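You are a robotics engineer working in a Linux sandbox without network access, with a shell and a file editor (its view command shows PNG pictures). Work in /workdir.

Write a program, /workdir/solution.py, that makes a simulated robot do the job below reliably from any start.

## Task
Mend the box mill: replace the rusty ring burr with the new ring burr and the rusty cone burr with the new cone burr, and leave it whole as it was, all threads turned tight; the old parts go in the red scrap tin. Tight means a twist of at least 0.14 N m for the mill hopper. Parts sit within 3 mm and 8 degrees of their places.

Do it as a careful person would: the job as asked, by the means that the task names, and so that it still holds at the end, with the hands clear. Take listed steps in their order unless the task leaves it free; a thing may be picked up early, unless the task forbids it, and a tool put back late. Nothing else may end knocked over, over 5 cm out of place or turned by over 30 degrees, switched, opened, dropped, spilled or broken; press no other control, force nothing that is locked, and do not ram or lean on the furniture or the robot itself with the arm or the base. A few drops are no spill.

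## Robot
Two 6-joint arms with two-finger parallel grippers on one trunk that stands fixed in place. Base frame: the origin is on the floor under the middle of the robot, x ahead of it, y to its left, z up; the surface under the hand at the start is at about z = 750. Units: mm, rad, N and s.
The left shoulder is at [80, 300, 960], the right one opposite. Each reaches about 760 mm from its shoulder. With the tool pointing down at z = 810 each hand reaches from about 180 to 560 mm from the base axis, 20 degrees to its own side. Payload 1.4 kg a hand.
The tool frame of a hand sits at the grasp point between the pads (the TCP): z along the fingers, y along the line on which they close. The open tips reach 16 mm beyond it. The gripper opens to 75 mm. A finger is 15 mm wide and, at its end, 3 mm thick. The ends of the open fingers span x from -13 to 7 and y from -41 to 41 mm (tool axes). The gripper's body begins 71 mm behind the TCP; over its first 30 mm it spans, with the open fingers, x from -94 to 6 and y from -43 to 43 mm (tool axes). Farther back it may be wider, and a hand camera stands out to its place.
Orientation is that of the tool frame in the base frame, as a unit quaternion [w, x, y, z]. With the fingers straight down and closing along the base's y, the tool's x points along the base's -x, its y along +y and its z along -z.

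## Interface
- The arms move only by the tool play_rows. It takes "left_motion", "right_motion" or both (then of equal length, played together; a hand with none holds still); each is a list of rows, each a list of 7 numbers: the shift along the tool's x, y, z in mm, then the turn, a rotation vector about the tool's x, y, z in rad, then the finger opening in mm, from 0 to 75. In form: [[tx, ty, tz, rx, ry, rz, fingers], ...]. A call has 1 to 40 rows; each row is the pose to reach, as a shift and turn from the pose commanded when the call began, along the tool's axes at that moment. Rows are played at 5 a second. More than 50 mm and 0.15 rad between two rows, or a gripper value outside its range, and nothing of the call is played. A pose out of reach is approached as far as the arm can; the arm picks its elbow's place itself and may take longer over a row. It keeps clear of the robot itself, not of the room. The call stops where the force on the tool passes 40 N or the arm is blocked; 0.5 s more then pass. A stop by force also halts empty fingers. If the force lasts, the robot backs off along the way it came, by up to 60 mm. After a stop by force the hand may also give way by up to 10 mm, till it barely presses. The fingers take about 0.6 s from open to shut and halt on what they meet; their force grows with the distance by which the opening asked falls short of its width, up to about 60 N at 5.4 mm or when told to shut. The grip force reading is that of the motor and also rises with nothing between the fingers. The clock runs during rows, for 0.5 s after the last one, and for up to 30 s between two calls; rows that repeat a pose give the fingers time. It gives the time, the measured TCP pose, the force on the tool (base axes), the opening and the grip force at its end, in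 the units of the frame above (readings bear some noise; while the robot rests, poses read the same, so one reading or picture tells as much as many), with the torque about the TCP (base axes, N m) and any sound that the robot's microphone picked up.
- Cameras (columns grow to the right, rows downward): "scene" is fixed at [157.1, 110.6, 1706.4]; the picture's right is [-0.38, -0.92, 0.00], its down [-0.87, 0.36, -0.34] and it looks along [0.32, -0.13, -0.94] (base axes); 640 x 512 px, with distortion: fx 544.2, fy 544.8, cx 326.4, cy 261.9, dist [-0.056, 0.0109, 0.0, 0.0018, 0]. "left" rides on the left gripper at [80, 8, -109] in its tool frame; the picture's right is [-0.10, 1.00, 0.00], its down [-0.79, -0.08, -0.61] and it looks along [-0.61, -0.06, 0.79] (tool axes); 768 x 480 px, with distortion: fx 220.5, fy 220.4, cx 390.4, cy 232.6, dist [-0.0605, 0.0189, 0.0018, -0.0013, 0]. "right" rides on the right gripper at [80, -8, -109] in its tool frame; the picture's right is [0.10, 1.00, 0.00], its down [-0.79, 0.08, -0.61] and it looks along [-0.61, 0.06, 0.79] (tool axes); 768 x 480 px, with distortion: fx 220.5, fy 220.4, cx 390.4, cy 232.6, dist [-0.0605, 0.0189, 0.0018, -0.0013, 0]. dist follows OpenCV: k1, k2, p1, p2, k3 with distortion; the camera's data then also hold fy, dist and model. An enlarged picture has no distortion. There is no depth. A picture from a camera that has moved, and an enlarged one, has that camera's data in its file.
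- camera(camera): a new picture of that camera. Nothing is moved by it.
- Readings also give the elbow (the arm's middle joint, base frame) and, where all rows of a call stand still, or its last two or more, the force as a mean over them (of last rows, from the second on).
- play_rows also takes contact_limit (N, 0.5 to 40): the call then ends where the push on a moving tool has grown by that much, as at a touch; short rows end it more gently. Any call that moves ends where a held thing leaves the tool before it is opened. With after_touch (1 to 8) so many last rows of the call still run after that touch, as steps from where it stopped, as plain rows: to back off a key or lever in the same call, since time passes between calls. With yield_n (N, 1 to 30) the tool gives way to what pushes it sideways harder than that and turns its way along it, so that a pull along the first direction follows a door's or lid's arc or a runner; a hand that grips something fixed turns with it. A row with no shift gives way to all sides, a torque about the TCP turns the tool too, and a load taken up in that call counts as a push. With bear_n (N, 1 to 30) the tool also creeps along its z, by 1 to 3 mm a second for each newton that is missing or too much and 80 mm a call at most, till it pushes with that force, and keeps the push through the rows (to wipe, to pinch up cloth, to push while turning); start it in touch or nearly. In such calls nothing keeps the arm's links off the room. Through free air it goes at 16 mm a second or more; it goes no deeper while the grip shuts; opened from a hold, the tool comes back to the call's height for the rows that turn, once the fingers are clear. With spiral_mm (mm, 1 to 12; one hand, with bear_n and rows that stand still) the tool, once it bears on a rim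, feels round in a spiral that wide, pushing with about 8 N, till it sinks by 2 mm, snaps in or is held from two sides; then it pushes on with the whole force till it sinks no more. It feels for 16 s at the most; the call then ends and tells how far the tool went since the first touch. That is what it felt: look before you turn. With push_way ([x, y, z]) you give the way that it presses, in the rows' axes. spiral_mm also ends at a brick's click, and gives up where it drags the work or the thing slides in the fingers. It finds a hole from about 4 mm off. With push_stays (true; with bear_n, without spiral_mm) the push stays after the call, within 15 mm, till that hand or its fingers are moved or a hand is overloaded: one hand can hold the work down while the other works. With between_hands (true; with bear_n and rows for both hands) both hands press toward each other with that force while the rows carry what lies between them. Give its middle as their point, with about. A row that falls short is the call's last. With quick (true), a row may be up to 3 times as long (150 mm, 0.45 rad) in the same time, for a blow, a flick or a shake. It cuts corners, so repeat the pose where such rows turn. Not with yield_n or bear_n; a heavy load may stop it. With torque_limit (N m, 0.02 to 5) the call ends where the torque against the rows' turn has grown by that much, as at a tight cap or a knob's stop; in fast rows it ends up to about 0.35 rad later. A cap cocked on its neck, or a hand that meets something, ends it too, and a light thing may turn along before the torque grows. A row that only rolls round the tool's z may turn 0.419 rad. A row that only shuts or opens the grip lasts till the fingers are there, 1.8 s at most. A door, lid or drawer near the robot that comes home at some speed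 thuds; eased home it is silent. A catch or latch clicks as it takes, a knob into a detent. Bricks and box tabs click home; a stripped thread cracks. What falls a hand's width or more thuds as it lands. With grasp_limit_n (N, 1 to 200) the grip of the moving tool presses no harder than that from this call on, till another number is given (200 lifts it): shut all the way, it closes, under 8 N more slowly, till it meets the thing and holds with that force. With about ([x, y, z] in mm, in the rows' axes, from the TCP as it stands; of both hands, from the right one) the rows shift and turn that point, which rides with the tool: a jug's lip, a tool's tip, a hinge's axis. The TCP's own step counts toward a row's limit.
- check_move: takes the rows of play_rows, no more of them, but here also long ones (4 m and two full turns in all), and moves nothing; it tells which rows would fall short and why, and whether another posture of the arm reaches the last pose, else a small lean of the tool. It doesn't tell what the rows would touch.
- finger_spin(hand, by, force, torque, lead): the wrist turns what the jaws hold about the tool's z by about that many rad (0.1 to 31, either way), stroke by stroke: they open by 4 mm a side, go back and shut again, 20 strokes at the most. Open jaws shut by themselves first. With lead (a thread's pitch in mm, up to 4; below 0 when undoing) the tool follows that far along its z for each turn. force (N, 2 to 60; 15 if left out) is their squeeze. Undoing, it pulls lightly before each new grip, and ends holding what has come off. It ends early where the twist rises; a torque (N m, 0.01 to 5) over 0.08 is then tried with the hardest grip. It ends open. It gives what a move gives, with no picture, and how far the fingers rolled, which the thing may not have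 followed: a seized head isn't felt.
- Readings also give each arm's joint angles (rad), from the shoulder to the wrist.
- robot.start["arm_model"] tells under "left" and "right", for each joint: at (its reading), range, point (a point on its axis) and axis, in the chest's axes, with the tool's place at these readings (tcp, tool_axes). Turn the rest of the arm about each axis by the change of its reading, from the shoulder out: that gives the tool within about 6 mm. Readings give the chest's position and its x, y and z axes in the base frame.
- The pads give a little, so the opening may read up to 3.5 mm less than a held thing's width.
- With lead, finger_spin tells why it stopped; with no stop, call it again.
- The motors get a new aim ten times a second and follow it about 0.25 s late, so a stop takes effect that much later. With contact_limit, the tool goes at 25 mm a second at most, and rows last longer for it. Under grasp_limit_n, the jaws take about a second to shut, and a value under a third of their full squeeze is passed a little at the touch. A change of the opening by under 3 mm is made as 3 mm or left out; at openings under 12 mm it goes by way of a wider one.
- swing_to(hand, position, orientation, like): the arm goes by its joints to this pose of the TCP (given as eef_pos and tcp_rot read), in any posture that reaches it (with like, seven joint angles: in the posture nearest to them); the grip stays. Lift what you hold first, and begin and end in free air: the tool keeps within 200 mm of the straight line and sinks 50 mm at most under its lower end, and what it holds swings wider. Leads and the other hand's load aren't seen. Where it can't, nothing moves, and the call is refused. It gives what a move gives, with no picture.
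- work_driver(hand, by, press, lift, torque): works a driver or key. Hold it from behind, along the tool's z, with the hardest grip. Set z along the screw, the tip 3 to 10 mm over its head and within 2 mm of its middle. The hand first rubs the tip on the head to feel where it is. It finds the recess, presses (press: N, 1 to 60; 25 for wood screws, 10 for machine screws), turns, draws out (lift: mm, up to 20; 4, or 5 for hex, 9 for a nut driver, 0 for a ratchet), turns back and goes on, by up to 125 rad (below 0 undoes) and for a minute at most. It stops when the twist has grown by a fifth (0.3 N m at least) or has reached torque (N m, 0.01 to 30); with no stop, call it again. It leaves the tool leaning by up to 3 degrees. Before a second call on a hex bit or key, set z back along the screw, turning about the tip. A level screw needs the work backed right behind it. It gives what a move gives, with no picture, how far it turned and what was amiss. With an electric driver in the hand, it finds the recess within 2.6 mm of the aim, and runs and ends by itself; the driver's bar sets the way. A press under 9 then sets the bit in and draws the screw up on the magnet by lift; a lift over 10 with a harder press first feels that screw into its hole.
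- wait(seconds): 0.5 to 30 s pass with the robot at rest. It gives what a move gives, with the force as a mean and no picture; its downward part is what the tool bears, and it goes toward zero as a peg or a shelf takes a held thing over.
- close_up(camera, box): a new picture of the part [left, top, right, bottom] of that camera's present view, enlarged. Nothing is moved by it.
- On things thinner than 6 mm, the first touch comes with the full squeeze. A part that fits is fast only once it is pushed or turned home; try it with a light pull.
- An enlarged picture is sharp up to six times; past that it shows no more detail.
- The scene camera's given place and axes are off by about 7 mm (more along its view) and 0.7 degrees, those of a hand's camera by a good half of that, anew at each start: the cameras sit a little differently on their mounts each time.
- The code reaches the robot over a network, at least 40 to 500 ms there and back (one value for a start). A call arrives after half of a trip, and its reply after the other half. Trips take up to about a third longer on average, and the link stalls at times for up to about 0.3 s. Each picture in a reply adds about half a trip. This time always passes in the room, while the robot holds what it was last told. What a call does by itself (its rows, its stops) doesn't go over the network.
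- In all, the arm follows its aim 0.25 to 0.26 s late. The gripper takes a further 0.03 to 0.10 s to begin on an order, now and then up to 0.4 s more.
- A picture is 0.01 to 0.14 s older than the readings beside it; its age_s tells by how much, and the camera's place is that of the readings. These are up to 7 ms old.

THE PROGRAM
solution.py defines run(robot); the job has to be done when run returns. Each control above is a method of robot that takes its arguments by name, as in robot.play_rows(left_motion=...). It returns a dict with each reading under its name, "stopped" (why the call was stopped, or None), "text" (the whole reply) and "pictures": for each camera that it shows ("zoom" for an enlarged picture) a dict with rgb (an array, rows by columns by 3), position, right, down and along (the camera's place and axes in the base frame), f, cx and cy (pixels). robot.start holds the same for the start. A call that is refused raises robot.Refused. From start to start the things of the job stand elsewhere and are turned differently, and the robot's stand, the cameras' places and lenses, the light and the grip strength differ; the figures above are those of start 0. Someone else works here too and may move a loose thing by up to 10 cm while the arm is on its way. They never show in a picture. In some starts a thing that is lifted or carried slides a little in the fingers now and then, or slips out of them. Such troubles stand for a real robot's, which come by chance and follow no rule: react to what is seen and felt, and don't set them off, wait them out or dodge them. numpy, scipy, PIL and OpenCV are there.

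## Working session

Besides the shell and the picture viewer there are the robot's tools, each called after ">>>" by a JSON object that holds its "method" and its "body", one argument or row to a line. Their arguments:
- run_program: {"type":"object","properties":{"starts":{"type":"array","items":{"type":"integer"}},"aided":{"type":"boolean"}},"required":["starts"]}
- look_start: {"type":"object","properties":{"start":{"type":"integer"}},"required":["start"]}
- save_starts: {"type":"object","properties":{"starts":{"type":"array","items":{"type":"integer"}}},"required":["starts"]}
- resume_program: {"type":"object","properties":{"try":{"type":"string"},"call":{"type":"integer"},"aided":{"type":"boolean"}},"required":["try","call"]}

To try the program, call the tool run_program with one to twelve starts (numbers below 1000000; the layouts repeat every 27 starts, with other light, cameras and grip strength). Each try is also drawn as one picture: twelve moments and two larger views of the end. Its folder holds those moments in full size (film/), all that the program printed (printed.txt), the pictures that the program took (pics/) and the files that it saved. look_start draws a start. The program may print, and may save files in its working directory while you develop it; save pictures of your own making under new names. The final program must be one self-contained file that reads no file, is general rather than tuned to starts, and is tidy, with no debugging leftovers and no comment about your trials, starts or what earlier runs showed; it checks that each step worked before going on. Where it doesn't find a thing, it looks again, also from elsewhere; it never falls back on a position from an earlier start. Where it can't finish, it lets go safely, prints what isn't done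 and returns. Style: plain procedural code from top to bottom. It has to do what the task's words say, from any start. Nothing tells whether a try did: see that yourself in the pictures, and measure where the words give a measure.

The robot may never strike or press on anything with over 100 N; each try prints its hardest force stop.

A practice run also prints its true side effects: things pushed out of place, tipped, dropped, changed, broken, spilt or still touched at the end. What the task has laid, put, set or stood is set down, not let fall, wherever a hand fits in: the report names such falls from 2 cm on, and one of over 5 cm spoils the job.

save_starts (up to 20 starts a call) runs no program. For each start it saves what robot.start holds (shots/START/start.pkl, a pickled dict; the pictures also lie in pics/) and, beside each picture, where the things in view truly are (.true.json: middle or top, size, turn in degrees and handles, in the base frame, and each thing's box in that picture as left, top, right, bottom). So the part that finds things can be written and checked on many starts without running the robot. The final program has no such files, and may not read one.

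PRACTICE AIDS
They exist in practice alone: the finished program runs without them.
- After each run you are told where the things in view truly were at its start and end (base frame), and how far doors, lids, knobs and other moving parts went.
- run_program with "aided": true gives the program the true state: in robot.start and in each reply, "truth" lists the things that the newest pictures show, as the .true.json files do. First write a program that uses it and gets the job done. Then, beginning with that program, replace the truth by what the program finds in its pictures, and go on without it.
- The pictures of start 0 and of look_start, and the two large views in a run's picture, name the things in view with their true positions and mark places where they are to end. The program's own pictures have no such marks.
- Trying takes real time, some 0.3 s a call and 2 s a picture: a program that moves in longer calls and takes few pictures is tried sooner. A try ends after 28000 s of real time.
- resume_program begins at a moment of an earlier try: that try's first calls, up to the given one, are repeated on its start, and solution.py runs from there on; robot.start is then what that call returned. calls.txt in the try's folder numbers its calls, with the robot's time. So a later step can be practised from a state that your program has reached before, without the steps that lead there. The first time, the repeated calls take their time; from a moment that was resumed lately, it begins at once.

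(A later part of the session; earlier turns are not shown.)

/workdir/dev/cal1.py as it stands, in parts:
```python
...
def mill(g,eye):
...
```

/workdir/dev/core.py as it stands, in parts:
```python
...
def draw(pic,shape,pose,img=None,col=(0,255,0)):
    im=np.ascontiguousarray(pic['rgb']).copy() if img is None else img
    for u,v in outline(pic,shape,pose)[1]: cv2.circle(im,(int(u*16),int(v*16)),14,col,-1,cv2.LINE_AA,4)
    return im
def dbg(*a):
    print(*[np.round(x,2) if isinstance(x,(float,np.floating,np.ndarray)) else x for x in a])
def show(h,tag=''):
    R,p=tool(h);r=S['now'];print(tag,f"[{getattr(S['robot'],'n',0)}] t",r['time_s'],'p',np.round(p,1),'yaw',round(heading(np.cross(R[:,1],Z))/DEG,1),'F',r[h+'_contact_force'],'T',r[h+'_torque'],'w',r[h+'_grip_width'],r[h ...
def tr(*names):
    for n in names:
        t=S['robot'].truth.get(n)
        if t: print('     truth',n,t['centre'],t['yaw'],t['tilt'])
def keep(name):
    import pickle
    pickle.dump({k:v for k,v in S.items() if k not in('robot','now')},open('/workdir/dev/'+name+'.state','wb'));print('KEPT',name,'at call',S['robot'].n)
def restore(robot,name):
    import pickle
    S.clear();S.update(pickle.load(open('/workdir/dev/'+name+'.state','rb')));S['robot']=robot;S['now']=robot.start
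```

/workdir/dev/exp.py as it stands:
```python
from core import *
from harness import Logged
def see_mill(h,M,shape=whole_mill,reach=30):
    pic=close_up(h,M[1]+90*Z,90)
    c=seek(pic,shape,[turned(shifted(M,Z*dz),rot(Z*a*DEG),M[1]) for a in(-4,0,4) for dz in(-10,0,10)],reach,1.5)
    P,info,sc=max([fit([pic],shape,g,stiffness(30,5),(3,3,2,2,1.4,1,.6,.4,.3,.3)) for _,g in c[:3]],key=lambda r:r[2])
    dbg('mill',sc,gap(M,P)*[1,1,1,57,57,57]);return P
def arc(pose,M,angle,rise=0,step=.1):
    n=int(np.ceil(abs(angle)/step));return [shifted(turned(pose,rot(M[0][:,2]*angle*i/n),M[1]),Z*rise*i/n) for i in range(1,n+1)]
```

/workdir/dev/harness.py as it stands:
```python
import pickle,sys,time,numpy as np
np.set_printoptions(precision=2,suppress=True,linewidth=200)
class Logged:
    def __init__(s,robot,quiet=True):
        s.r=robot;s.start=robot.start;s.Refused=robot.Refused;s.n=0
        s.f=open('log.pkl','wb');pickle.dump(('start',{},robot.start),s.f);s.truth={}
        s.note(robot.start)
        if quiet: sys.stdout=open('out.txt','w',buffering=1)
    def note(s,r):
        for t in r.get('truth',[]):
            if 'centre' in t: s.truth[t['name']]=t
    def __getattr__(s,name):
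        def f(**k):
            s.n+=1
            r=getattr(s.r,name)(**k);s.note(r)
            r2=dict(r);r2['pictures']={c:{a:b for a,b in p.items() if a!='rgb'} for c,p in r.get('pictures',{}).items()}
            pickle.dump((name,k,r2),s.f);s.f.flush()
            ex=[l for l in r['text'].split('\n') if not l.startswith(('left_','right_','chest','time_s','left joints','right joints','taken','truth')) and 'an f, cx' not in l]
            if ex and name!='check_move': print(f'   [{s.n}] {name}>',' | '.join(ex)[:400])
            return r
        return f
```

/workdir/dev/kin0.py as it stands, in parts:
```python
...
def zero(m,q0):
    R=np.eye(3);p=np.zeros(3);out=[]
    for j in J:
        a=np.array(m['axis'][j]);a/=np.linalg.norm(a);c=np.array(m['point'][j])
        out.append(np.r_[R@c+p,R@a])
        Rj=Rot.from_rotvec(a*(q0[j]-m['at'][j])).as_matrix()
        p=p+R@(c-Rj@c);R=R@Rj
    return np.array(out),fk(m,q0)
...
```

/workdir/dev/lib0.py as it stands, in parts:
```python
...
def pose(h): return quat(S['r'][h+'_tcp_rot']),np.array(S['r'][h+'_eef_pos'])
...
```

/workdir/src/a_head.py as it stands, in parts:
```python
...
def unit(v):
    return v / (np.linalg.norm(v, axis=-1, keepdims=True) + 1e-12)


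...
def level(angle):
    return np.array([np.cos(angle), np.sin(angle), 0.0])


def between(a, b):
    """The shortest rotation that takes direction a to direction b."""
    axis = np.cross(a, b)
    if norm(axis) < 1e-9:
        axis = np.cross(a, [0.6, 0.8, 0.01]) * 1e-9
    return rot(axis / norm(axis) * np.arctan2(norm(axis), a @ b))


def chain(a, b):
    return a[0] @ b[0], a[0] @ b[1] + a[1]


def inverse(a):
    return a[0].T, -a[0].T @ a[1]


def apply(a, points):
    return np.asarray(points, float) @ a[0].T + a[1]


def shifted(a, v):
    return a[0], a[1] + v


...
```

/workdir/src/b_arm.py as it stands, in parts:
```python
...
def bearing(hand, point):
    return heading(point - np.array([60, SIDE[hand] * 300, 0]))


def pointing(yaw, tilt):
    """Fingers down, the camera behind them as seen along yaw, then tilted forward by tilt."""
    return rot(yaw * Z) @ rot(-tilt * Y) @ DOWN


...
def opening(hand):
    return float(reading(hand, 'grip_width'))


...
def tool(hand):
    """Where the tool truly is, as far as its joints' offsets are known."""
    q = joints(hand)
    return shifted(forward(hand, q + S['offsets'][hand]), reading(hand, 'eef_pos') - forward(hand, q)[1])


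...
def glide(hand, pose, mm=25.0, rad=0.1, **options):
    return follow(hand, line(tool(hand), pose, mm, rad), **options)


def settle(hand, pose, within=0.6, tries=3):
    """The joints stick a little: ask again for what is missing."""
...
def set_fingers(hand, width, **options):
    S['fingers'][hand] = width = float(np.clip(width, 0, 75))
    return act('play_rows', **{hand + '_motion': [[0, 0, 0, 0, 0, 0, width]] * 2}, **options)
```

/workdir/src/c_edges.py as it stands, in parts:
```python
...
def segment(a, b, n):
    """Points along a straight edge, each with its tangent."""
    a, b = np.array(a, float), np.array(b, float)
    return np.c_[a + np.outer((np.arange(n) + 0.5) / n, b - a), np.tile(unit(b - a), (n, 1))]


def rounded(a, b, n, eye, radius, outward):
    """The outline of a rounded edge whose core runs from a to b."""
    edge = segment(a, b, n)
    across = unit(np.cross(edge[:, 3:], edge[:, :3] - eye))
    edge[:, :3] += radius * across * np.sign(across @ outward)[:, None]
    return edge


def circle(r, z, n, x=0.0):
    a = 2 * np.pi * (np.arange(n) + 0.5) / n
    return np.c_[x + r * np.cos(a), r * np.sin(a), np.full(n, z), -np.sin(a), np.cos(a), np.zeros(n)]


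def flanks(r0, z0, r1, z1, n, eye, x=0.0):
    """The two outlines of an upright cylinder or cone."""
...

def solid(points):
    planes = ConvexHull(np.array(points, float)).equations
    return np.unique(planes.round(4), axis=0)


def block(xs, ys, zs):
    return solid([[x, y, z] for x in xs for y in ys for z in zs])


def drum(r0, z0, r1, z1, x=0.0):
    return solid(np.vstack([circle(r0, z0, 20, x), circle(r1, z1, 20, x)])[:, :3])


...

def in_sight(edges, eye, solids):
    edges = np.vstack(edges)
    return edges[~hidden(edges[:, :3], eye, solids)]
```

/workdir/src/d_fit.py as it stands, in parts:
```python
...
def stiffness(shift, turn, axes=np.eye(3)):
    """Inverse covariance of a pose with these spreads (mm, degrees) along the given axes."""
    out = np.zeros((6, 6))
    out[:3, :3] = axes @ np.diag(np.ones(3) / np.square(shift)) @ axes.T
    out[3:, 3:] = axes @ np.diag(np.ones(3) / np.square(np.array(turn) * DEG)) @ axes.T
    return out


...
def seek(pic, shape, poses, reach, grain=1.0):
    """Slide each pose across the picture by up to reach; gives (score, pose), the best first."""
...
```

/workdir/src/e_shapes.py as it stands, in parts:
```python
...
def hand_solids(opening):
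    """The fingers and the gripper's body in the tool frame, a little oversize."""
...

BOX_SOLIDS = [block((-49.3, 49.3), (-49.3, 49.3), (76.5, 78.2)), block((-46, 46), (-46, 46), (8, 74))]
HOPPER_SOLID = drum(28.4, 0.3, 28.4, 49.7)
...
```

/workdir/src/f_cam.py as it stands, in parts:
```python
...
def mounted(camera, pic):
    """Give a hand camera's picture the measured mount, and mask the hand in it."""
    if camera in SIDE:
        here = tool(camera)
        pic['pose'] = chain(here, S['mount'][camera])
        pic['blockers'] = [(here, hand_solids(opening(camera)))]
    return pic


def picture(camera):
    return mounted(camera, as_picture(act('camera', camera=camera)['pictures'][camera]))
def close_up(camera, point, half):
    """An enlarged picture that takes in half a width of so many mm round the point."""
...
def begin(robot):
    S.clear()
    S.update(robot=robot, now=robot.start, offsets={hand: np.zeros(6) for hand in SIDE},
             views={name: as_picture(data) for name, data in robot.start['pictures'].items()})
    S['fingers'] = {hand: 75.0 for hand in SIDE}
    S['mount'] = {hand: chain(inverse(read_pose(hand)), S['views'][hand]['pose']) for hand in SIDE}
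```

View /workdir/v.png

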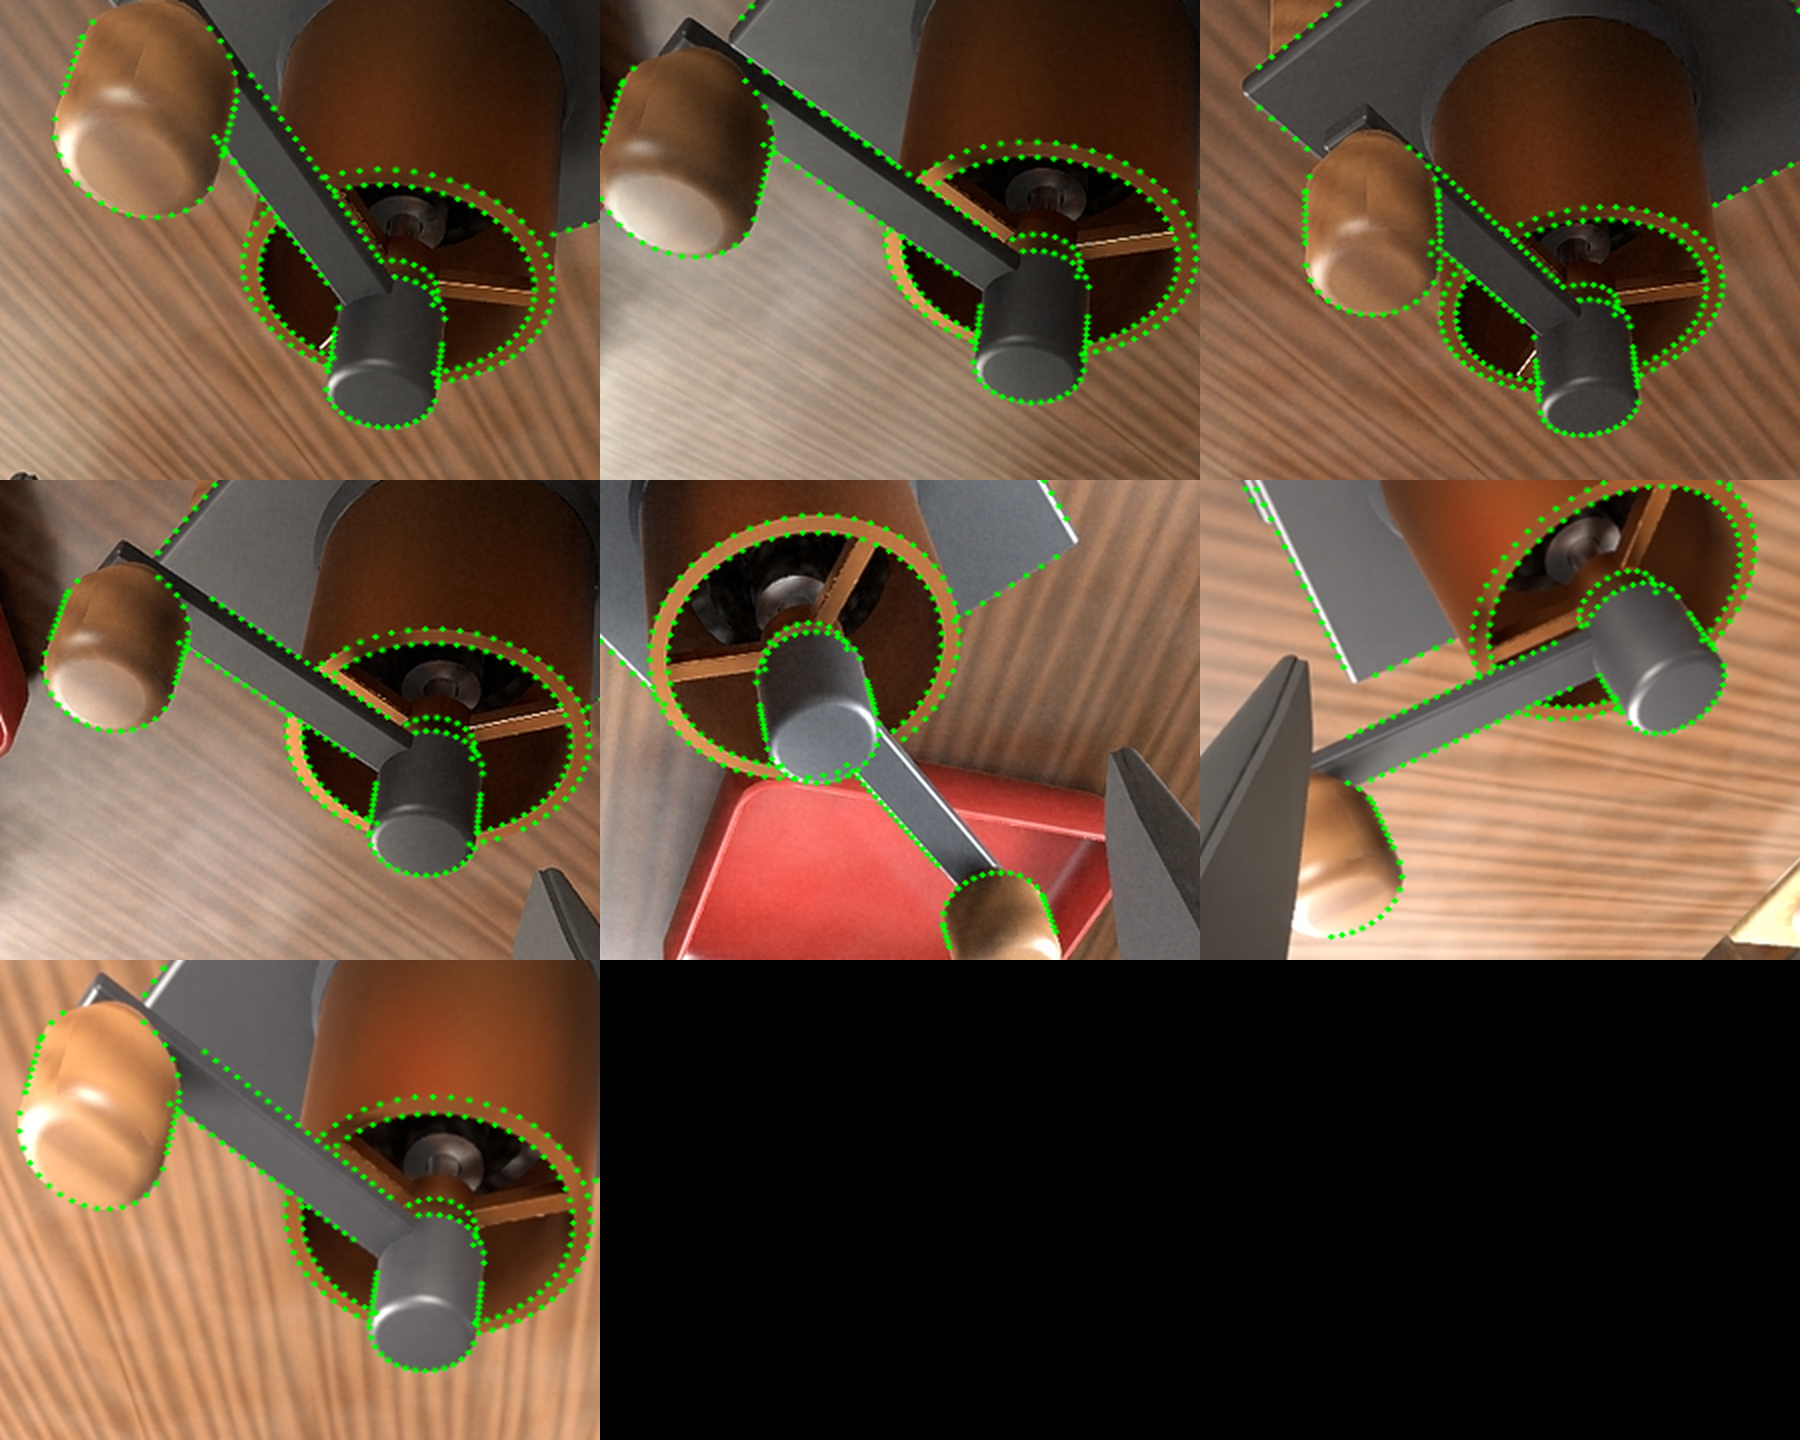

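```bash
cd /workdir; python3 - <<'EOF'
s=open('src/c_edges.py').read()
s=s.replace('''def solid(points):''','''def fillet(r, z, radius, n, eye, x=0.0):
    """The outline of a cylinder's rounded top edge; of its bottom edge where radius is below zero."""
    edge = circle(r - abs(radius), z - radius, n, x)
    across = unit(np.cross(edge[:, 3:], eye - edge[:, :3]))
    across *= np.sign((across[:, :2] * (edge[:, :2] - [x, 0])).sum(1))[:, None]
    edge[:, :3] += abs(radius) * across
    return edge[across[:, 2] * radius > 0]


def facing(edge, eye):
    """That side of a circle round the z axis which faces the eye."""
    return edge[((eye[:2] - edge[:, :2]) * edge[:, :2]).sum(1) > 0]


def through(edge, eye, r, z):
    """The points that the eye sees through a round hole at height z."""
    crossing = edge[:, :3] + (eye - edge[:, :3]) * ((z - edge[:, 2]) / (eye[2] - edge[:, 2]))[:, None]
    return edge[np.hypot(crossing[:, 0], crossing[:, 1]) < r - 0.5]


def solid(points):''')
s=s.replace('''def in_sight(edges, eye, solids):
    edges = np.vstack(edges)
''','''def in_sight(edges, eye, solids):
    edges = np.vstack(edges)
''')
open('src/c_edges.py','w').write(s)
s=open('src/e_shapes.py').read()
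s=s[:s.index('BOX_SOLIDS')]+'''def ring_edges(eye):
    top, mouth, foot, throat = circle(20.75, 20, 60), circle(16.55, 20, 60), circle(20.75, 1.2, 30), circle(13.6, 0, 30)
    sides = flanks(20.75, 3, 20.75, 18, 5, eye)
    if eye[2] > 22:
        return np.vstack([top, mouth, facing(foot, eye), through(throat, eye, 16.55, 20), sides])
    if eye[2] < -2:
        return np.vstack([facing(top, eye), circle(19.6, 0, 60), circle(13.6, 0, 60), sides])
    return np.vstack([facing(top, eye), facing(foot, eye), sides])


def cone_edges(eye):
    top, foot = circle(7.85, 34, 40), circle(11.6, 0, 20)
    sides = [flanks(7.85, 20, 7.85, 33, 6, eye), flanks(12, 1, 8.7, 16, 6, eye)]
    if eye[2] > 36:
        return np.vstack([top, circle(3.33, 34, 20), facing(foot, eye), *sides])
    if eye[2] < -2:
        return np.vstack([facing(top, eye), circle(11.6, 0, 40), circle(3.33, 0, 20), *sides])
    return np.vstack([facing(top, eye), facing(foot, eye), *sides])


def hopper_edges(eye):
    return np.vstack([circle(29, 50, 60), circle(25.76, 50, 60), circle(7.9, 50, 16), flanks(29, 3, 29, 47, 12, eye),
                      facing(circle(29, 0, 40), eye)])


def crank_edges(eye):
    edges = [fillet(9.9, 19.6, 2.4, 40, eye), flanks(9.9, 4, 9.9, 17, 10, eye), facing(circle(9.9, 0, 24), eye),
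             fillet(10.85, 29.9, 5.1, 30, eye, 67), flanks(10.85, 13, 10.85, 24, 8, eye, 67)]
    for y in (4.85, -4.85):
        z = 0.4 if eye[1] / y > 1 else 3.4
        edges.append(segment([13, y, z], [57, y, z], 24))
    return in_sight(edges, eye, [drum(9, 1, 9, 17), block((0, 74), (-4.3, 4.3), (0.8, 3)), drum(9.5, 8, 9.5, 26, 67)])


# For each part: its edges, the room it takes, its radius, its height and the height of its foot in the mill.
PARTS = {
    'ring': dict(edges=ring_edges, solids=[drum(21.5, -0.5, 21.5, 20.5)], radius=20.75, height=20, home=85),
    'cone': dict(edges=cone_edges, solids=[drum(12.5, -0.5, 8.7, 19), drum(8.5, 18, 8.5, 34.5)],
                 radius=7.85, height=34, home=85),
    'hopper': dict(edges=hopper_edges, solids=[drum(30, -0.5, 30, 50.5)], radius=29, height=50, home=85),
    'crank': dict(edges=crank_edges, radius=9.9, height=20, home=141,
                  solids=[drum(10.7, -0.5, 10.7, 20.5), block((0, 75), (-5.7, 5.7), (-0.5, 4.5)), drum(11.7, 4, 11.7, 30.5, 67)])}
ORDER = ['ring', 'cone', 'hopper', 'crank']
BOX_SOLIDS = [block((-49.3, 49.3), (-49.3, 49.3), (76.5, 78.2)), block((-46, 46), (-46, 46), (8, 74))]


def raised(planes, z):
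    return np.c_[planes[:, :3], planes[:, 3] - planes[:, 2] * z]


def box_edges(eye):
    edges = []
    for k in range(4):
        u = level(k * np.pi / 2)
        v = np.cross(Z, u)
        for half, low, high in ((49.55, 76.55, 78.15), (52.5, 4.45, 11.55)):
            near = eye @ u > half
            core = half * u + (low if near else high) * Z
            edges.append(rounded(core - 47 * v, core + 47 * v, 24, eye, 1.5, u - Z if near else u + Z))
    return edges


def mill_edges(stage):
    """The edges of the mill with the first so many parts on it, but for the burrs and the crank."""
    solids = BOX_SOLIDS + [drum(2.6, 86, 2.6, 149)]
    solids += [raised(planes, PARTS[name]['home']) for name in ORDER[:stage] if name != 'hopper'
               for planes in PARTS[name]['solids']]
    if stage > 2:
        solids = BOX_SOLIDS + [drum(28.4, 85, 28.4, 134.7)] + solids[6:]

    def shape(eye):
        edges = box_edges(eye)
        if stage > 2:
            edges += [circle(29, 135, 60), circle(25.76, 135, 60), flanks(29, 88, 29, 132, 12, eye)]
        else:
            edges += [circle(25.3, 93.3, 60)] + [circle(21.05, 93.3, 60)] * (stage == 0)
        if stage < 4:
            edges += [flanks(2.97, (105, 112, 124, 138)[stage], 2.97, 149, 14, eye), circle(1.8, 151.4, 8)]
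        return in_sight(edges, eye, solids)
    return shape


whole_mill = mill_edges(4)
'''
open('src/e_shapes.py','w').write(s)
s=open('src/f_cam.py').read()
s=s.replace('''        pic['blockers'] = [(here, hand_solids(opening(camera)))]
''','''        pic['blockers'] = [(here, hand_solids(opening(camera)))]
        if S['held'][camera]:
            name, in_hand = S['held'][camera]
            pic['blockers'].append((chain(here, in_hand), PARTS[name]['solids']))
''').replace('''    S['fingers'] = {hand: 75.0 for hand in SIDE}
''','''    S['fingers'] = {hand: 75.0 for hand in SIDE}
    S['held'] = {hand: None for hand in SIDE}
''')
open('src/f_cam.py','w').write(s)
s=open('dev/core.py').read()
s=s.replace("S['robot']=robot;S['now']=robot.start","S['robot']=robot;S['now']=robot.start;S.setdefault('held',{'left':None,'right':None})")
open('dev/core.py','w').write(s)
EOF
cat >> dev/exp.py <<'EOF'
def pin(pose,shift,turn,spin=1e-3):
    return stiffness(shift,[turn,turn,spin],pose[0])
def see_part(h,name,P,reach=15,tilt=2):
    sh=PARTS[name]['edges'];pic=close_up(h,apply(P,[25*(name=='crank'),0,PARTS[name]['height']/2]),{'ring':35,'cone':30,'hopper':50,'crank':55}[name])
    c=seek(pic,sh,[shifted(P,Z*dz) for dz in(-4,0,4)],reach,.7)
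    Q,info,sc=max([fit([pic],sh,g,pin(g,5,tilt,5 if name=='crank' else 1e-3),(1.4,1,.6,.4,.3,.2,.2)) for _,g in c[:2]],key=lambda r:r[2])
    dbg('see',name,sc,gap(P,Q)*[1,1,1,57,57,57]);return Q
def see_held(h):
    name,H=S['held'][h];P=chain(tool(h),H);sh=PARTS[name]['edges']
    pic=close_up(h,apply(P,[25*(name=='crank'),0,PARTS[name]['height']/2]),{'ring':32,'cone':25,'hopper':45,'crank':55}[name]);pic['blockers']=pic['blockers'][:1]
    c=seek(pic,sh,[P],4,.4)
    Q,info,sc=fit([pic],sh,c[0][1],pin(P,2,3,3 if name=='crank' else 1e-3),(1,.6,.4,.3,.2,.2),P)
    dbg('held',name,sc,gap(P,Q)*[1,1,1,57,57,57]);S['held'][h]=(name,chain(inverse(tool(h)),Q))
    cv2.imwrite(f'held{S["robot"].n:03d}.png',draw(pic,sh,Q)[...,::-1])
def local_mill(h,stage):
    M=S['M'];sh=mill_edges(stage);pic=close_up(h,M[1]+85*Z,80)
    c=seek(pic,sh,[M],6,.7)
    Q,info,sc=fit([pic],sh,c[0][1],stiffness(3,.5),(1.4,1,.6,.4,.3,.3),M)
    dbg('mill',sc,gap(M,Q)*[1,1,1,57,57,57]);S['M']=Q
    cv2.imwrite(f'mill{S["robot"].n:03d}.png',draw(pic,sh,Q)[...,::-1])
def goal(h,z,off=(0,0)):
    """tool pose that puts the held part on the mill axis with its foot at z"""
    M=S['M'];H=S['held'][h][1];P=chain(tool(h),H)
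    return chain((between(P[0][:,2],M[0][:,2])@P[0],apply(M,[0,0,z])+[*off,0]),inverse(H))
def where(h,tag=''):
    P=chain(inverse(S['M']),chain(tool(h),S['held'][h][1]));r=S['now'];dbg(tag,f"[{S['robot'].n}]",'t',r['time_s'],'part in mill',S['M'][0]@P[1],'axis',S['M'][0]@P[0][:,2]*57*[1,1,0],'F',r[h+'_contact_force'],'T',r[h+'_torque'],'w',opening(h))
def pick(h,name,P,z,w,yaw,tilt=8*DEG,force=30):
    R=pointing(yaw,tilt);g=(R,P[1]+z*Z);set_fingers(h,w)
    glide(h,shifted(g,150*Z));glide(h,shifted(g,45*Z));P=see_part(h,name,P);g=(between(Z,P[0][:,2])@R,apply(P,[0,0,z]))
    glide(h,g,10);settle(h,g);set_fingers(h,0,grasp_limit_n=force);show(h,'shut');S['held'][h]=(name,chain(inverse(tool(h)),P))
    glide(h,shifted(tool(h),30*Z),10);see_held(h)
EOF
cat > solution.py <<'EOF'
import sys; sys.path.insert(0,'/workdir/dev')
from exp import *
def run(robot):
    robot=Logged(robot);restore(robot,'e5');h='left';M=S['M'];az=bearing(h,M[1])
    for name,spot,z,w,entry,stage in(('ring',[328,220,750],27,62,93.3,0),('cone',[330,150,750],39,40,151.4,1)):
        spot=np.array(spot,float);T='rusty '+name+' burr'
        pick(h,name,(np.eye(3),spot),z,w,bearing(h,spot))
        glide(h,shifted(tool(h),150*Z));glide(h,(pointing(az,8*DEG),M[1]+(170+z)*Z));glide(h,goal(h,165))
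        local_mill(h,stage);see_held(h)
        glide(h,goal(h,entry+5),10);settle(h,goal(h,entry+5));local_mill(h,stage);where(h)
        for off in((0,0),(1,0),(0,-1.5),(-2.2,0),(0,3)):
            dbg('OFF',off);settle(h,goal(h,entry+4,off),.4);where(h,'over');tr(T)
            for zz in(entry-2,entry-7.5):
                r=glide(h,goal(h,zz,off),2,contact_limit=8);where(h,'down');tr(T,'box mill')
                if r['stopped']:break
            glide(h,shifted(tool(h),12*Z),4);see_held(h)
        settle(h,goal(h,entry+4),.4);where(h,'over')
        glide(h,goal(h,entry-6),2,contact_limit=8);where(h,'down');tr(T)
        glide(h,goal(h,82),3,contact_limit=10);where(h,'down');tr(T)
        set_fingers(h,w);S['held'][h]=None;tr(T);glide(h,shifted(tool(h),80*Z),10);local_mill(h,stage+1);tr(T)
    keep('e6')
EOF
tail -1 runs/012_start0/calls.txt
```

```text
239 317.2 s play_rows
```

>>> {"method": "resume_program", "body": {
  "try": "012_start0",
  "call": 239,
  "aided": true
}}

```text
start 0: the program ran to its end; ended at 437 s after 118 calls; force stops 0; side effects: none; picture: runs/013_start0/film.png
truly, at the start (base frame, mm): box mill middle [465.0, 223.0, 826.0], turned -122.0 degrees; new ring burr middle [485.0, -137.0, 776.0], turned 26.0 degrees; new cone burr middle [478.0, -212.0, 783.0], turned -171.0 degrees; mill hopper middle [465.0, 223.0, 860.0], turned -122.0 degrees; mill crank middle [447.0, 194.0, 906.0], turned -122.0 degrees; rusty ring burr middle [465.0, 223.0, 845.0], turned -122.0 degrees; rusty cone burr middle [465.0, 223.0, 852.0], turned -122.0 degrees; red scrap tin top [550.0, 15.0, 754.0], turned 44.0 degrees; spares board middle [488.0, -200.0, 758.0], turned -90.0 degrees; red scrap tin middle [550.0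, 15.0, 764.0], turned 44.0 degrees; shallow washing basket middle [410.0, 690.0, 772.0], turned 0.0 degrees; blue gym shorts middle [420.0, 698.0, 785.0], its own corners (two of the hem, then the upper outer ends) [[451.0, 741.0, 755.0], [353.0, 721.0, 755.0], [354.0, 759.0, 774.0], [430.0, 808.0, 756.0]], the middle of its top edge [334.0, 696.0, 807.0], 21% lying open
truly, at the end (base frame, mm): box mill middle [465.0, 223.0, 826.0], turned -122.0 degrees; new ring burr middle [485.0, -137.0, 776.0], turned 26.0 degrees; new cone burr middle [478.0, -212.0, 783.0], turned -171.0 degrees; mill hopper middle [366.0, 420.0, 775.0], turned -86.0 degrees; mill crank middle [286.0, 296.0, 765.0], turned -104.0 degrees; rusty ring burr middle [465.0, 223.0, 849.0], turned -115.0 degrees; rusty cone burr middle [465.0, 224.0, 852.0], turned -122.0 degrees; red scrap tin top [550.0, 15.0, 754.0], turned 44.0 degrees; spares board middle [488.0, -200.0, 758.0], turned -90.0 degrees; red scrap tin middle [550.0, 15.0, 764.0], turned 44.0 degrees; box mill leaflet middle [810.0, 0.0, 883.0], turned -90.0 degrees
```

```bash
cd /workdir; cut -c1-220 runs/013_start0/out.txt | grep -v "box mill \[465.0, 223.0" | sed 's/the commanded pose now.*//'
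```

```text
see ring 0.66 [ 0.06  0.05 -0.51 -0.2  -0.27  0.  ]
shut [7] t 326.4 p [327.2 220.4 775.4] yaw -16.7 F [0.5, 0.0, 0.3] T [0.04, 0.0, 0.01] w 40.5 29.6
held ring 0.65 [-0.17  0.19 -0.54  0.1  -0.06 -0.  ]
mill 0.91 [ 0.9   0.86  0.55 -0.16  0.03  0.27]
held ring 0.63 [ 0.07 -0.04 -0.06 -0.17 -0.03 -0.  ]
mill 0.86 [-1.06 -0.09 -0.84 -0.    0.03 -0.04]
 [19] t 337.6 part in mill [ 0.39  0.69 97.89] axis [ 0.2  -0.15  0.  ] F [1.0, -0.3, -1.1] T [0.03, -0.01, 0.04] w 40.5
OFF (0, 0)
over [21] t 339.6 part in mill [-0.19 -0.09 97.03] axis [-0.06  0.01  0.  ] F [6.6, -1.8, -0.8] T [0.01, 0.05, -0.02] w 40.5
     truth rusty ring burr [464.0, 224.0, 858.0] -121.0 1
down [22] t 340.8 part in mill [ 0.4   0.29 93.26] axis [-0.28  0.05  0.  ] F [0.7, -0.7, -0.8] T [0.06, 0.01, 0.01] w 40.5
     truth rusty ring burr [465.0, 224.0, 854.0] -121.0 0
down [23] t 342.2 part in mill [ 0.6  -0.34 89.5 ] axis [-0.51  0.09  0.  ] F [0.5, 0.3, -0.1] T [0.03, 0.03, 0.04] w 40.5
     truth rusty ring burr [465.0, 224.0, 850.0] -121.0 0
held ring 0.63 [-0.11 -0.01  0.05 -0.02  0.09  0.  ]
OFF (1, 0)
over [28] t 346.1 part in mill [ 2.06 -0.25 97.63] axis [-0.3   0.15  0.  ] F [0.9, -1.0, -0.3] T [0.01, 0.0, 0.02] w 40.5
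     truth rusty ring burr [467.0, 224.0, 858.0] -121.0 0
down [29] t 347.6 part in mill [ 1.57  0.47 93.81] axis [-0.13  0.12  0.  ] F [2.0, -1.3, 1.3] T [-0.02, 0.02, 0.0] w 40.5
     truth rusty ring burr [466.0, 224.0, 855.0] -121.0 0
   [30] play_rows> stopped in row 5 (left hand): the force on the tool changed by as much as was asked; 
down [30] t 349.6 part in mill [-0.44  0.   84.56] axis [0.26 0.05 0.  ] F [0.1, -0.8, -0.2] T [0.03, 0.05, 0.01] w 40.5
     truth rusty ring burr [464.0, 224.0, 845.0] -121.0 0
held ring 0.62 [ 0.04  0.02  0.07 -0.03 -0.36  0.  ]
OFF (0, -1.5)
over [35] t 353.6 part in mill [ 0.38 -1.69 97.91] axis [0.01 0.03 0.  ] F [3.8, -1.9, -0.9] T [0.05, 0.06, -0.03] w 40.0
     truth rusty ring burr [465.0, 223.0, 858.0] -119.0 1
down [36] t 355.0 part in mill [ 0.19 -2.23 93.14] axis [-0.25 -0.13  0.  ] F [7.7, -0.8, -1.6] T [-0.05, 0.1, -0.07] w 40.0
     truth rusty ring burr [464.0, 223.0, 853.0] -118.0 1
   [37] play_rows> stopped in row 4 (left hand): the force on the tool changed by as much as was asked; 
down [37] t 356.8 part in mill [ 1.19 -0.93 88.57] axis [-0.48 -0.09  0.  ] F [-0.2, 0.2, -0.1] T [0.02, 0.03, -0.02] w 40.0
     truth rusty ring burr [465.0, 223.0, 849.0] -118.0 1
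held ring 0.63 [-0.33  0.05 -0.17 -0.17 -0.97 -0.  ]
OFF (-2.2, 0)
over [42] t 360.8 part in mill [-1.39 -0.13 98.65] axis [-0.2   0.23  0.  ] F [0.8, -0.3, -0.7] T [0.02, 0.02, 0.03] w 39.8
     truth rusty ring burr [463.0, 223.0, 859.0] -116.0 3
down [43] t 362.2 part in mill [-2.36 -0.58 93.33] axis [-0.11  0.1   0.  ] F [-1.2, 0.1, 1.2] T [-0.03, 0.04, -0.06] w 39.8
     truth rusty ring burr [462.0, 224.0, 854.0] -116.0 3
down [44] t 363.6 part in mill [-1.65 -0.1  92.36] axis [-0.34  0.14  0.  ] F [3.0, -0.4, 3.3] T [0.01, 0.16, -0.01] w 39.8
     truth rusty ring burr [462.0, 224.0, 853.0] -116.0 1
held ring 0.6 [-0.38  0.17 -0.19 -0.02 -1.01  0.  ]
OFF (0, 3)
over [48] t 366.7 part in mill [ 0.03  2.81 97.13] axis [-0.16  0.    0.  ] F [-3.0, 0.2, -2.8] T [-0.03, -0.03, -0.03] w 39.8
     truth rusty ring burr [465.0, 227.0, 858.0] -116.0 1
   [49] play_rows> stopped in row 3 (left hand): the force on the tool changed by as much as was asked; 
down [49] t 368.2 part in mill [ 0.43  3.14 92.89] axis [ 0.23 -0.07  0.  ] F [-1.8, -0.2, -1.2] T [0.02, 0.01, 0.0] w 39.8
     truth rusty ring burr [465.0, 227.0, 853.0] -116.0 1
held ring 0.6 [ 0.02 -0.05 -0.04  0.08 -0.1  -0.  ]
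over [54] t 372.1 part in mill [-0.83 -0.68 96.76] axis [ 0.09 -0.11  0.  ] F [-1.0, 0.3, -1.5] T [0.03, -0.01, -0.02] w 39.8
   [55] play_rows> stopped in row 5 (left hand): the force on the tool changed by as much as was asked; 
down [55] t 374.2 part in mill [ 1.23 -0.31 92.12] axis [-0.48 -0.01  0.  ] F [1.2, -0.9, 0.1] T [-0.01, -0.03, -0.04] w 39.8
     truth rusty ring burr [466.0, 224.0, 853.0] -116.0 0
down [56] t 375.7 part in mill [ 1.16 -0.61 91.74] axis [-0.55  0.21  0.  ] F [-2.2, 0.3, 3.6] T [0.13, -0.06, 0.03] w 39.8
     truth rusty ring burr [466.0, 224.0, 853.0] -116.0 0
     truth rusty ring burr [465.0, 223.0, 849.0] -115.0 12
mill 0.89 [ 0.11 -1.37  0.6  -0.11  0.1  -0.15]
     truth rusty ring burr [465.0, 223.0, 849.0] -115.0 12
see cone 0.7 [ 0.97  1.05  0.38 -0.4  -0.5   0.  ]
shut [68] t 391.8 p [329.3 152.3 789.2] yaw -29.0 F [-0.5, 0.7, 0.2] T [0.02, -0.08, 0.02] w 13.9 27.8
held cone 0.66 [-0.45  0.38 -0.82  0.15  0.54 -0.  ]
mill 0.91 [ 0.95  1.32 -0.45  0.05 -0.04  0.2 ]
held cone 0.67 [ 0.35  0.31  0.11  0.38 -0.72 -0.  ]
mill 0.92 [-0.63 -0.37  0.7   0.01  0.05 -0.07]
 [80] t 402.1 part in mill [  0.14   0.79 155.2 ] axis [0.39 0.08 0.  ] F [-4.1, 1.3, -2.1] T [0.03, -0.03, -0.02] w 13.9
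OFF (0, 0)
over [83] t 405.0 part in mill [  0.61   0.4  157.74] axis [ 0.   -0.12  0.  ] F [-1.5, 0.3, -0.6] T [0.01, 0.03, -0.05] w 13.9
     truth rusty cone burr [465.0, 225.0, 926.0] -122.0 1
   [84] play_rows> stopped in row 3 (left hand): the force on the tool changed by as much as was asked; 
down [84] t 406.1 part in mill [  0.33   0.22 155.92] axis [ 0.12 -0.14  0.  ] F [1.6, 0.7, -2.6] T [0.01, -0.02, -0.06] w 13.9
     truth rusty cone burr [465.0, 225.0, 924.0] -122.0 1
held cone 0.68 [-0.29  0.32  0.21  0.44  0.19  0.  ]
OFF (1, 0)
over [89] t 410.2 part in mill [  1.21  -0.52 154.27] axis [0.21 0.13 0.  ] F [-10.2, 1.8, -4.1] T [0.03, -0.04, -0.04] w 13.9
     truth rusty cone burr [466.0, 223.0, 923.0] -122.0 1
   [90] play_rows> stopped in row 3 (left hand): the force on the tool changed by as much as was asked; 
down [90] t 411.4 part in mill [  0.93   0.21 152.56] axis [0.32 0.11 0.  ] F [-1.1, -1.0, -1.7] T [0.02, 0.0, 0.03] w 13.9
     truth rusty cone burr [466.0, 223.0, 920.0] -122.0 1
held cone 0.69 [ 0.22 -0.29 -0.14 -0.43 -0.17  0.  ]
OFF (0, -1.5)
over [95] t 415.5 part in mill [  0.21  -1.85 156.02] axis [-0.08 -0.07  0.  ] F [6.1, -0.9, 0.8] T [0.0, 0.06, 0.01] w 13.9
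     truth rusty cone burr [465.0, 222.0, 924.0] -122.0 1
   [96] play_rows> stopped in row 2 (left hand): the force on the tool changed by as much as was asked; 
down [96] t 416.5 part in mill [ -0.23  -1.71 154.57] axis [ 0.26 -0.13  0.  ] F [-1.9, -0.2, -0.1] T [0.02, 0.0, 0.02] w 13.9
     truth rusty cone burr [465.0, 222.0, 923.0] -122.0 1
held cone 0.7 [ 0.24 -0.21 -0.15 -0.28 -0.18 -0.  ]
OFF (-2.2, 0)
over [101] t 420.5 part in mill [ -0.33   0.29 156.07] axis [-0.29  0.04  0.  ] F [6.4, -1.2, 0.4] T [-0.04, 0.03, 0.05] w 13.9
     truth rusty cone burr [464.0, 223.0, 924.0] -123.0 1
   [102] play_rows> stopped in row 2 (left hand): the force on the tool changed by as much as was asked; 
down [102] t 421.5 part in mill [ -2.43   0.12 154.52] axis [-0.01 -0.01  0.  ] F [-1.6, -0.1, -1.1] T [0.01, -0.02, 0.01] w 13.9
     truth rusty cone burr [462.0, 223.0, 923.0] -123.0 1
held cone 0.69 [ 0.02 -0.05 -0.08 -0.    0.08  0.  ]
OFF (0, 3)
over [107] t 425.5 part in mill [ -0.52   3.71 152.88] axis [ 0.37 -0.26  0.  ] F [4.2, 0.6, 1.1] T [-0.01, -0.01, -0.04] w 13.9
     truth rusty cone burr [464.0, 227.0, 921.0] -122.0 2
   [108] play_rows> stopped in row 2 (left hand): the force on the tool changed by as much as was asked; 
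down [108] t 426.5 part in mill [  0.03   3.05 150.62] axis [ 0.16 -0.17  0.  ] F [-7.0, 1.8, -2.8] T [0.01, -0.11, -0.02] w 13.9
     truth rusty cone burr [465.0, 227.0, 919.0] -122.0 1
held cone 0.67 [ 0.04  0.   -0.01 -0.01 -0.06 -0.  ]
over [113] t 430.5 part in mill [  0.44  -0.69 155.81] axis [0.18 0.28 0.  ] F [1.0, -0.3, -0.6] T [0.02, 0.03, -0.06] w 13.9
   [114] play_rows> stopped in row 2 (left hand): the force on the tool changed by as much as was asked; 
down [114] t 431.6 part in mill [ -0.73  -0.46 153.78] axis [0.4  0.24 0.  ] F [-7.2, 2.5, -4.7] T [-0.02, -0.07, 0.0] w 13.9
     truth rusty cone burr [464.0, 224.0, 922.0] -122.0 1
   [115] play_rows> stopped in row 5 (left hand): the force on the tool changed by as much as was asked; 
down [115] t 433.3 part in mill [  0.19  -0.53 144.  ] axis [0.19 0.04 0.  ] F [-1.6, -0.4, -0.5] T [0.02, -0.01, -0.01] w 13.9
     truth rusty cone burr [465.0, 224.0, 912.0] -122.0 1
     truth rusty cone burr [465.0, 224.0, 852.0] -122.0 0
   [117] play_rows> left hand out of reach, approached as far as the arm can: row 7 (row 7: joint 4 at its end (1 is at the shoulder); short by 11.0 mm and 0.0 rad)
mill 0.88 [ 0.42 -0.48  0.88  0.16 -0.04 -0.06]
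     truth rusty cone burr [465.0, 224.0, 852.0] -122.0 0
KEPT e6 at call 118
```

```bash
cd /workdir; cat >> dev/exp.py <<'EOF'
def press(h,n,rows=5,**k):
    way=tool(h)[0].T@-S['M'][0][:,2]
    return act('play_rows',**{h+'_motion':[[0,0,0,0,0,0,S['fingers'][h]]]*rows},bear_n=n,push_way=[float(v) for v in way],**k)
EOF
cat > solution.py <<'EOF'
import sys; sys.path.insert(0,'/workdir/dev')
from exp import *
def run(robot):
    robot=Logged(robot);restore(robot,'e5');h='left';M=S['M'];az=bearing(h,M[1])
    for name,spot,z,w,entry,stage in(('ring',[328,220,750],27,62,93.3,0),('cone',[330,150,750],39,40,151.4,1)):
        spot=np.array(spot,float);T='rusty '+name+' burr'
        pick(h,name,(np.eye(3),spot),z,w,bearing(h,spot),force=50)
        glide(h,shifted(tool(h),150*Z));glide(h,(pointing(az,8*DEG),M[1]+(170+z)*Z));glide(h,goal(h,165))
        local_mill(h,stage);see_held(h)
        for off in((0,0),(1.5,0),(0,-1.5),(-2.2,0),(0,3),(0,0)):
            dbg('OFF',off)
            glide(h,goal(h,entry+14,off),10);glide(h,goal(h,entry+4,off),4);where(h,'over')
            press(h,8,spiral_mm=4);where(h,'down');tr(T,'box mill')
            last=off==(0,0) and robot.n>getattr(run,name,1e9);setattr(run,name,0)
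            if last:break
            glide(h,goal(h,entry+22),6);see_held(h)
        set_fingers(h,w);S['held'][h]=None;tr(T);glide(h,shifted(tool(h),60*Z),10);local_mill(h,stage+1);tr(T)
    keep('e6')
EOF
```

```text
(no output)
```

>>> {"method": "resume_program", "body": {
  "try": "012_start0",
  "call": 239,
  "aided": true
}}

```text
start 0: the program ran to its end; ended at 598 s after 93 calls; force stops 0; side effects: none; picture: runs/014_start0/film.png
truly, at the start (base frame, mm): box mill middle [465.0, 223.0, 826.0], turned -122.0 degrees; new ring burr middle [485.0, -137.0, 776.0], turned 26.0 degrees; new cone burr middle [478.0, -212.0, 783.0], turned -171.0 degrees; mill hopper middle [465.0, 223.0, 860.0], turned -122.0 degrees; mill crank middle [447.0, 194.0, 906.0], turned -122.0 degrees; rusty ring burr middle [465.0, 223.0, 845.0], turned -122.0 degrees; rusty cone burr middle [465.0, 223.0, 852.0], turned -122.0 degrees; red scrap tin top [550.0, 15.0, 754.0], turned 44.0 degrees; spares board middle [488.0, -200.0, 758.0], turned -90.0 degrees; red scrap tin middle [550.0, 15.0, 764.0], turned 44.0 degrees; shallow washing basket middle [410.0, 690.0, 772.0], turned 0.0 degrees; blue gym shorts middle [420.0, 698.0, 785.0], its own corners (two of the hem, then the upper outer ends) [[451.0, 741.0, 755.0], [353.0, 721.0, 755.0], [354.0, 759.0, 774.0], [430.0, 808.0, 756.0]], the middle of its top edge [334.0, 696.0, 807.0], 21% lying open
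truly, at the end (base frame, mm): box mill middle [466.0, 223.0, 826.0], turned -122.0 degrees; new ring burr middle [485.0, -137.0, 776.0], turned 26.0 degrees; new cone burr middle [478.0, -212.0, 783.0], turned -171.0 degrees; mill hopper middle [366.0, 420.0, 775.0], turned -86.0 degrees; mill crank middle [286.0, 296.0, 765.0], turned -104.0 degrees; rusty ring burr middle [466.0, 223.0, 845.0], turned -115.0 degrees; rusty cone burr middle [466.0, 223.0, 852.0], turned -122.0 degrees; red scrap tin top [550.0, 15.0, 754.0], turned 44.0 degrees; spares board middle [488.0, -200.0, 758.0], turned -90.0 degrees; red scrap tin middle [550.0, 15.0, 764.0], turned 44.0 degrees; box mill leaflet middle [810.0, 0.0, 883.0], turned -90.0 degrees
```

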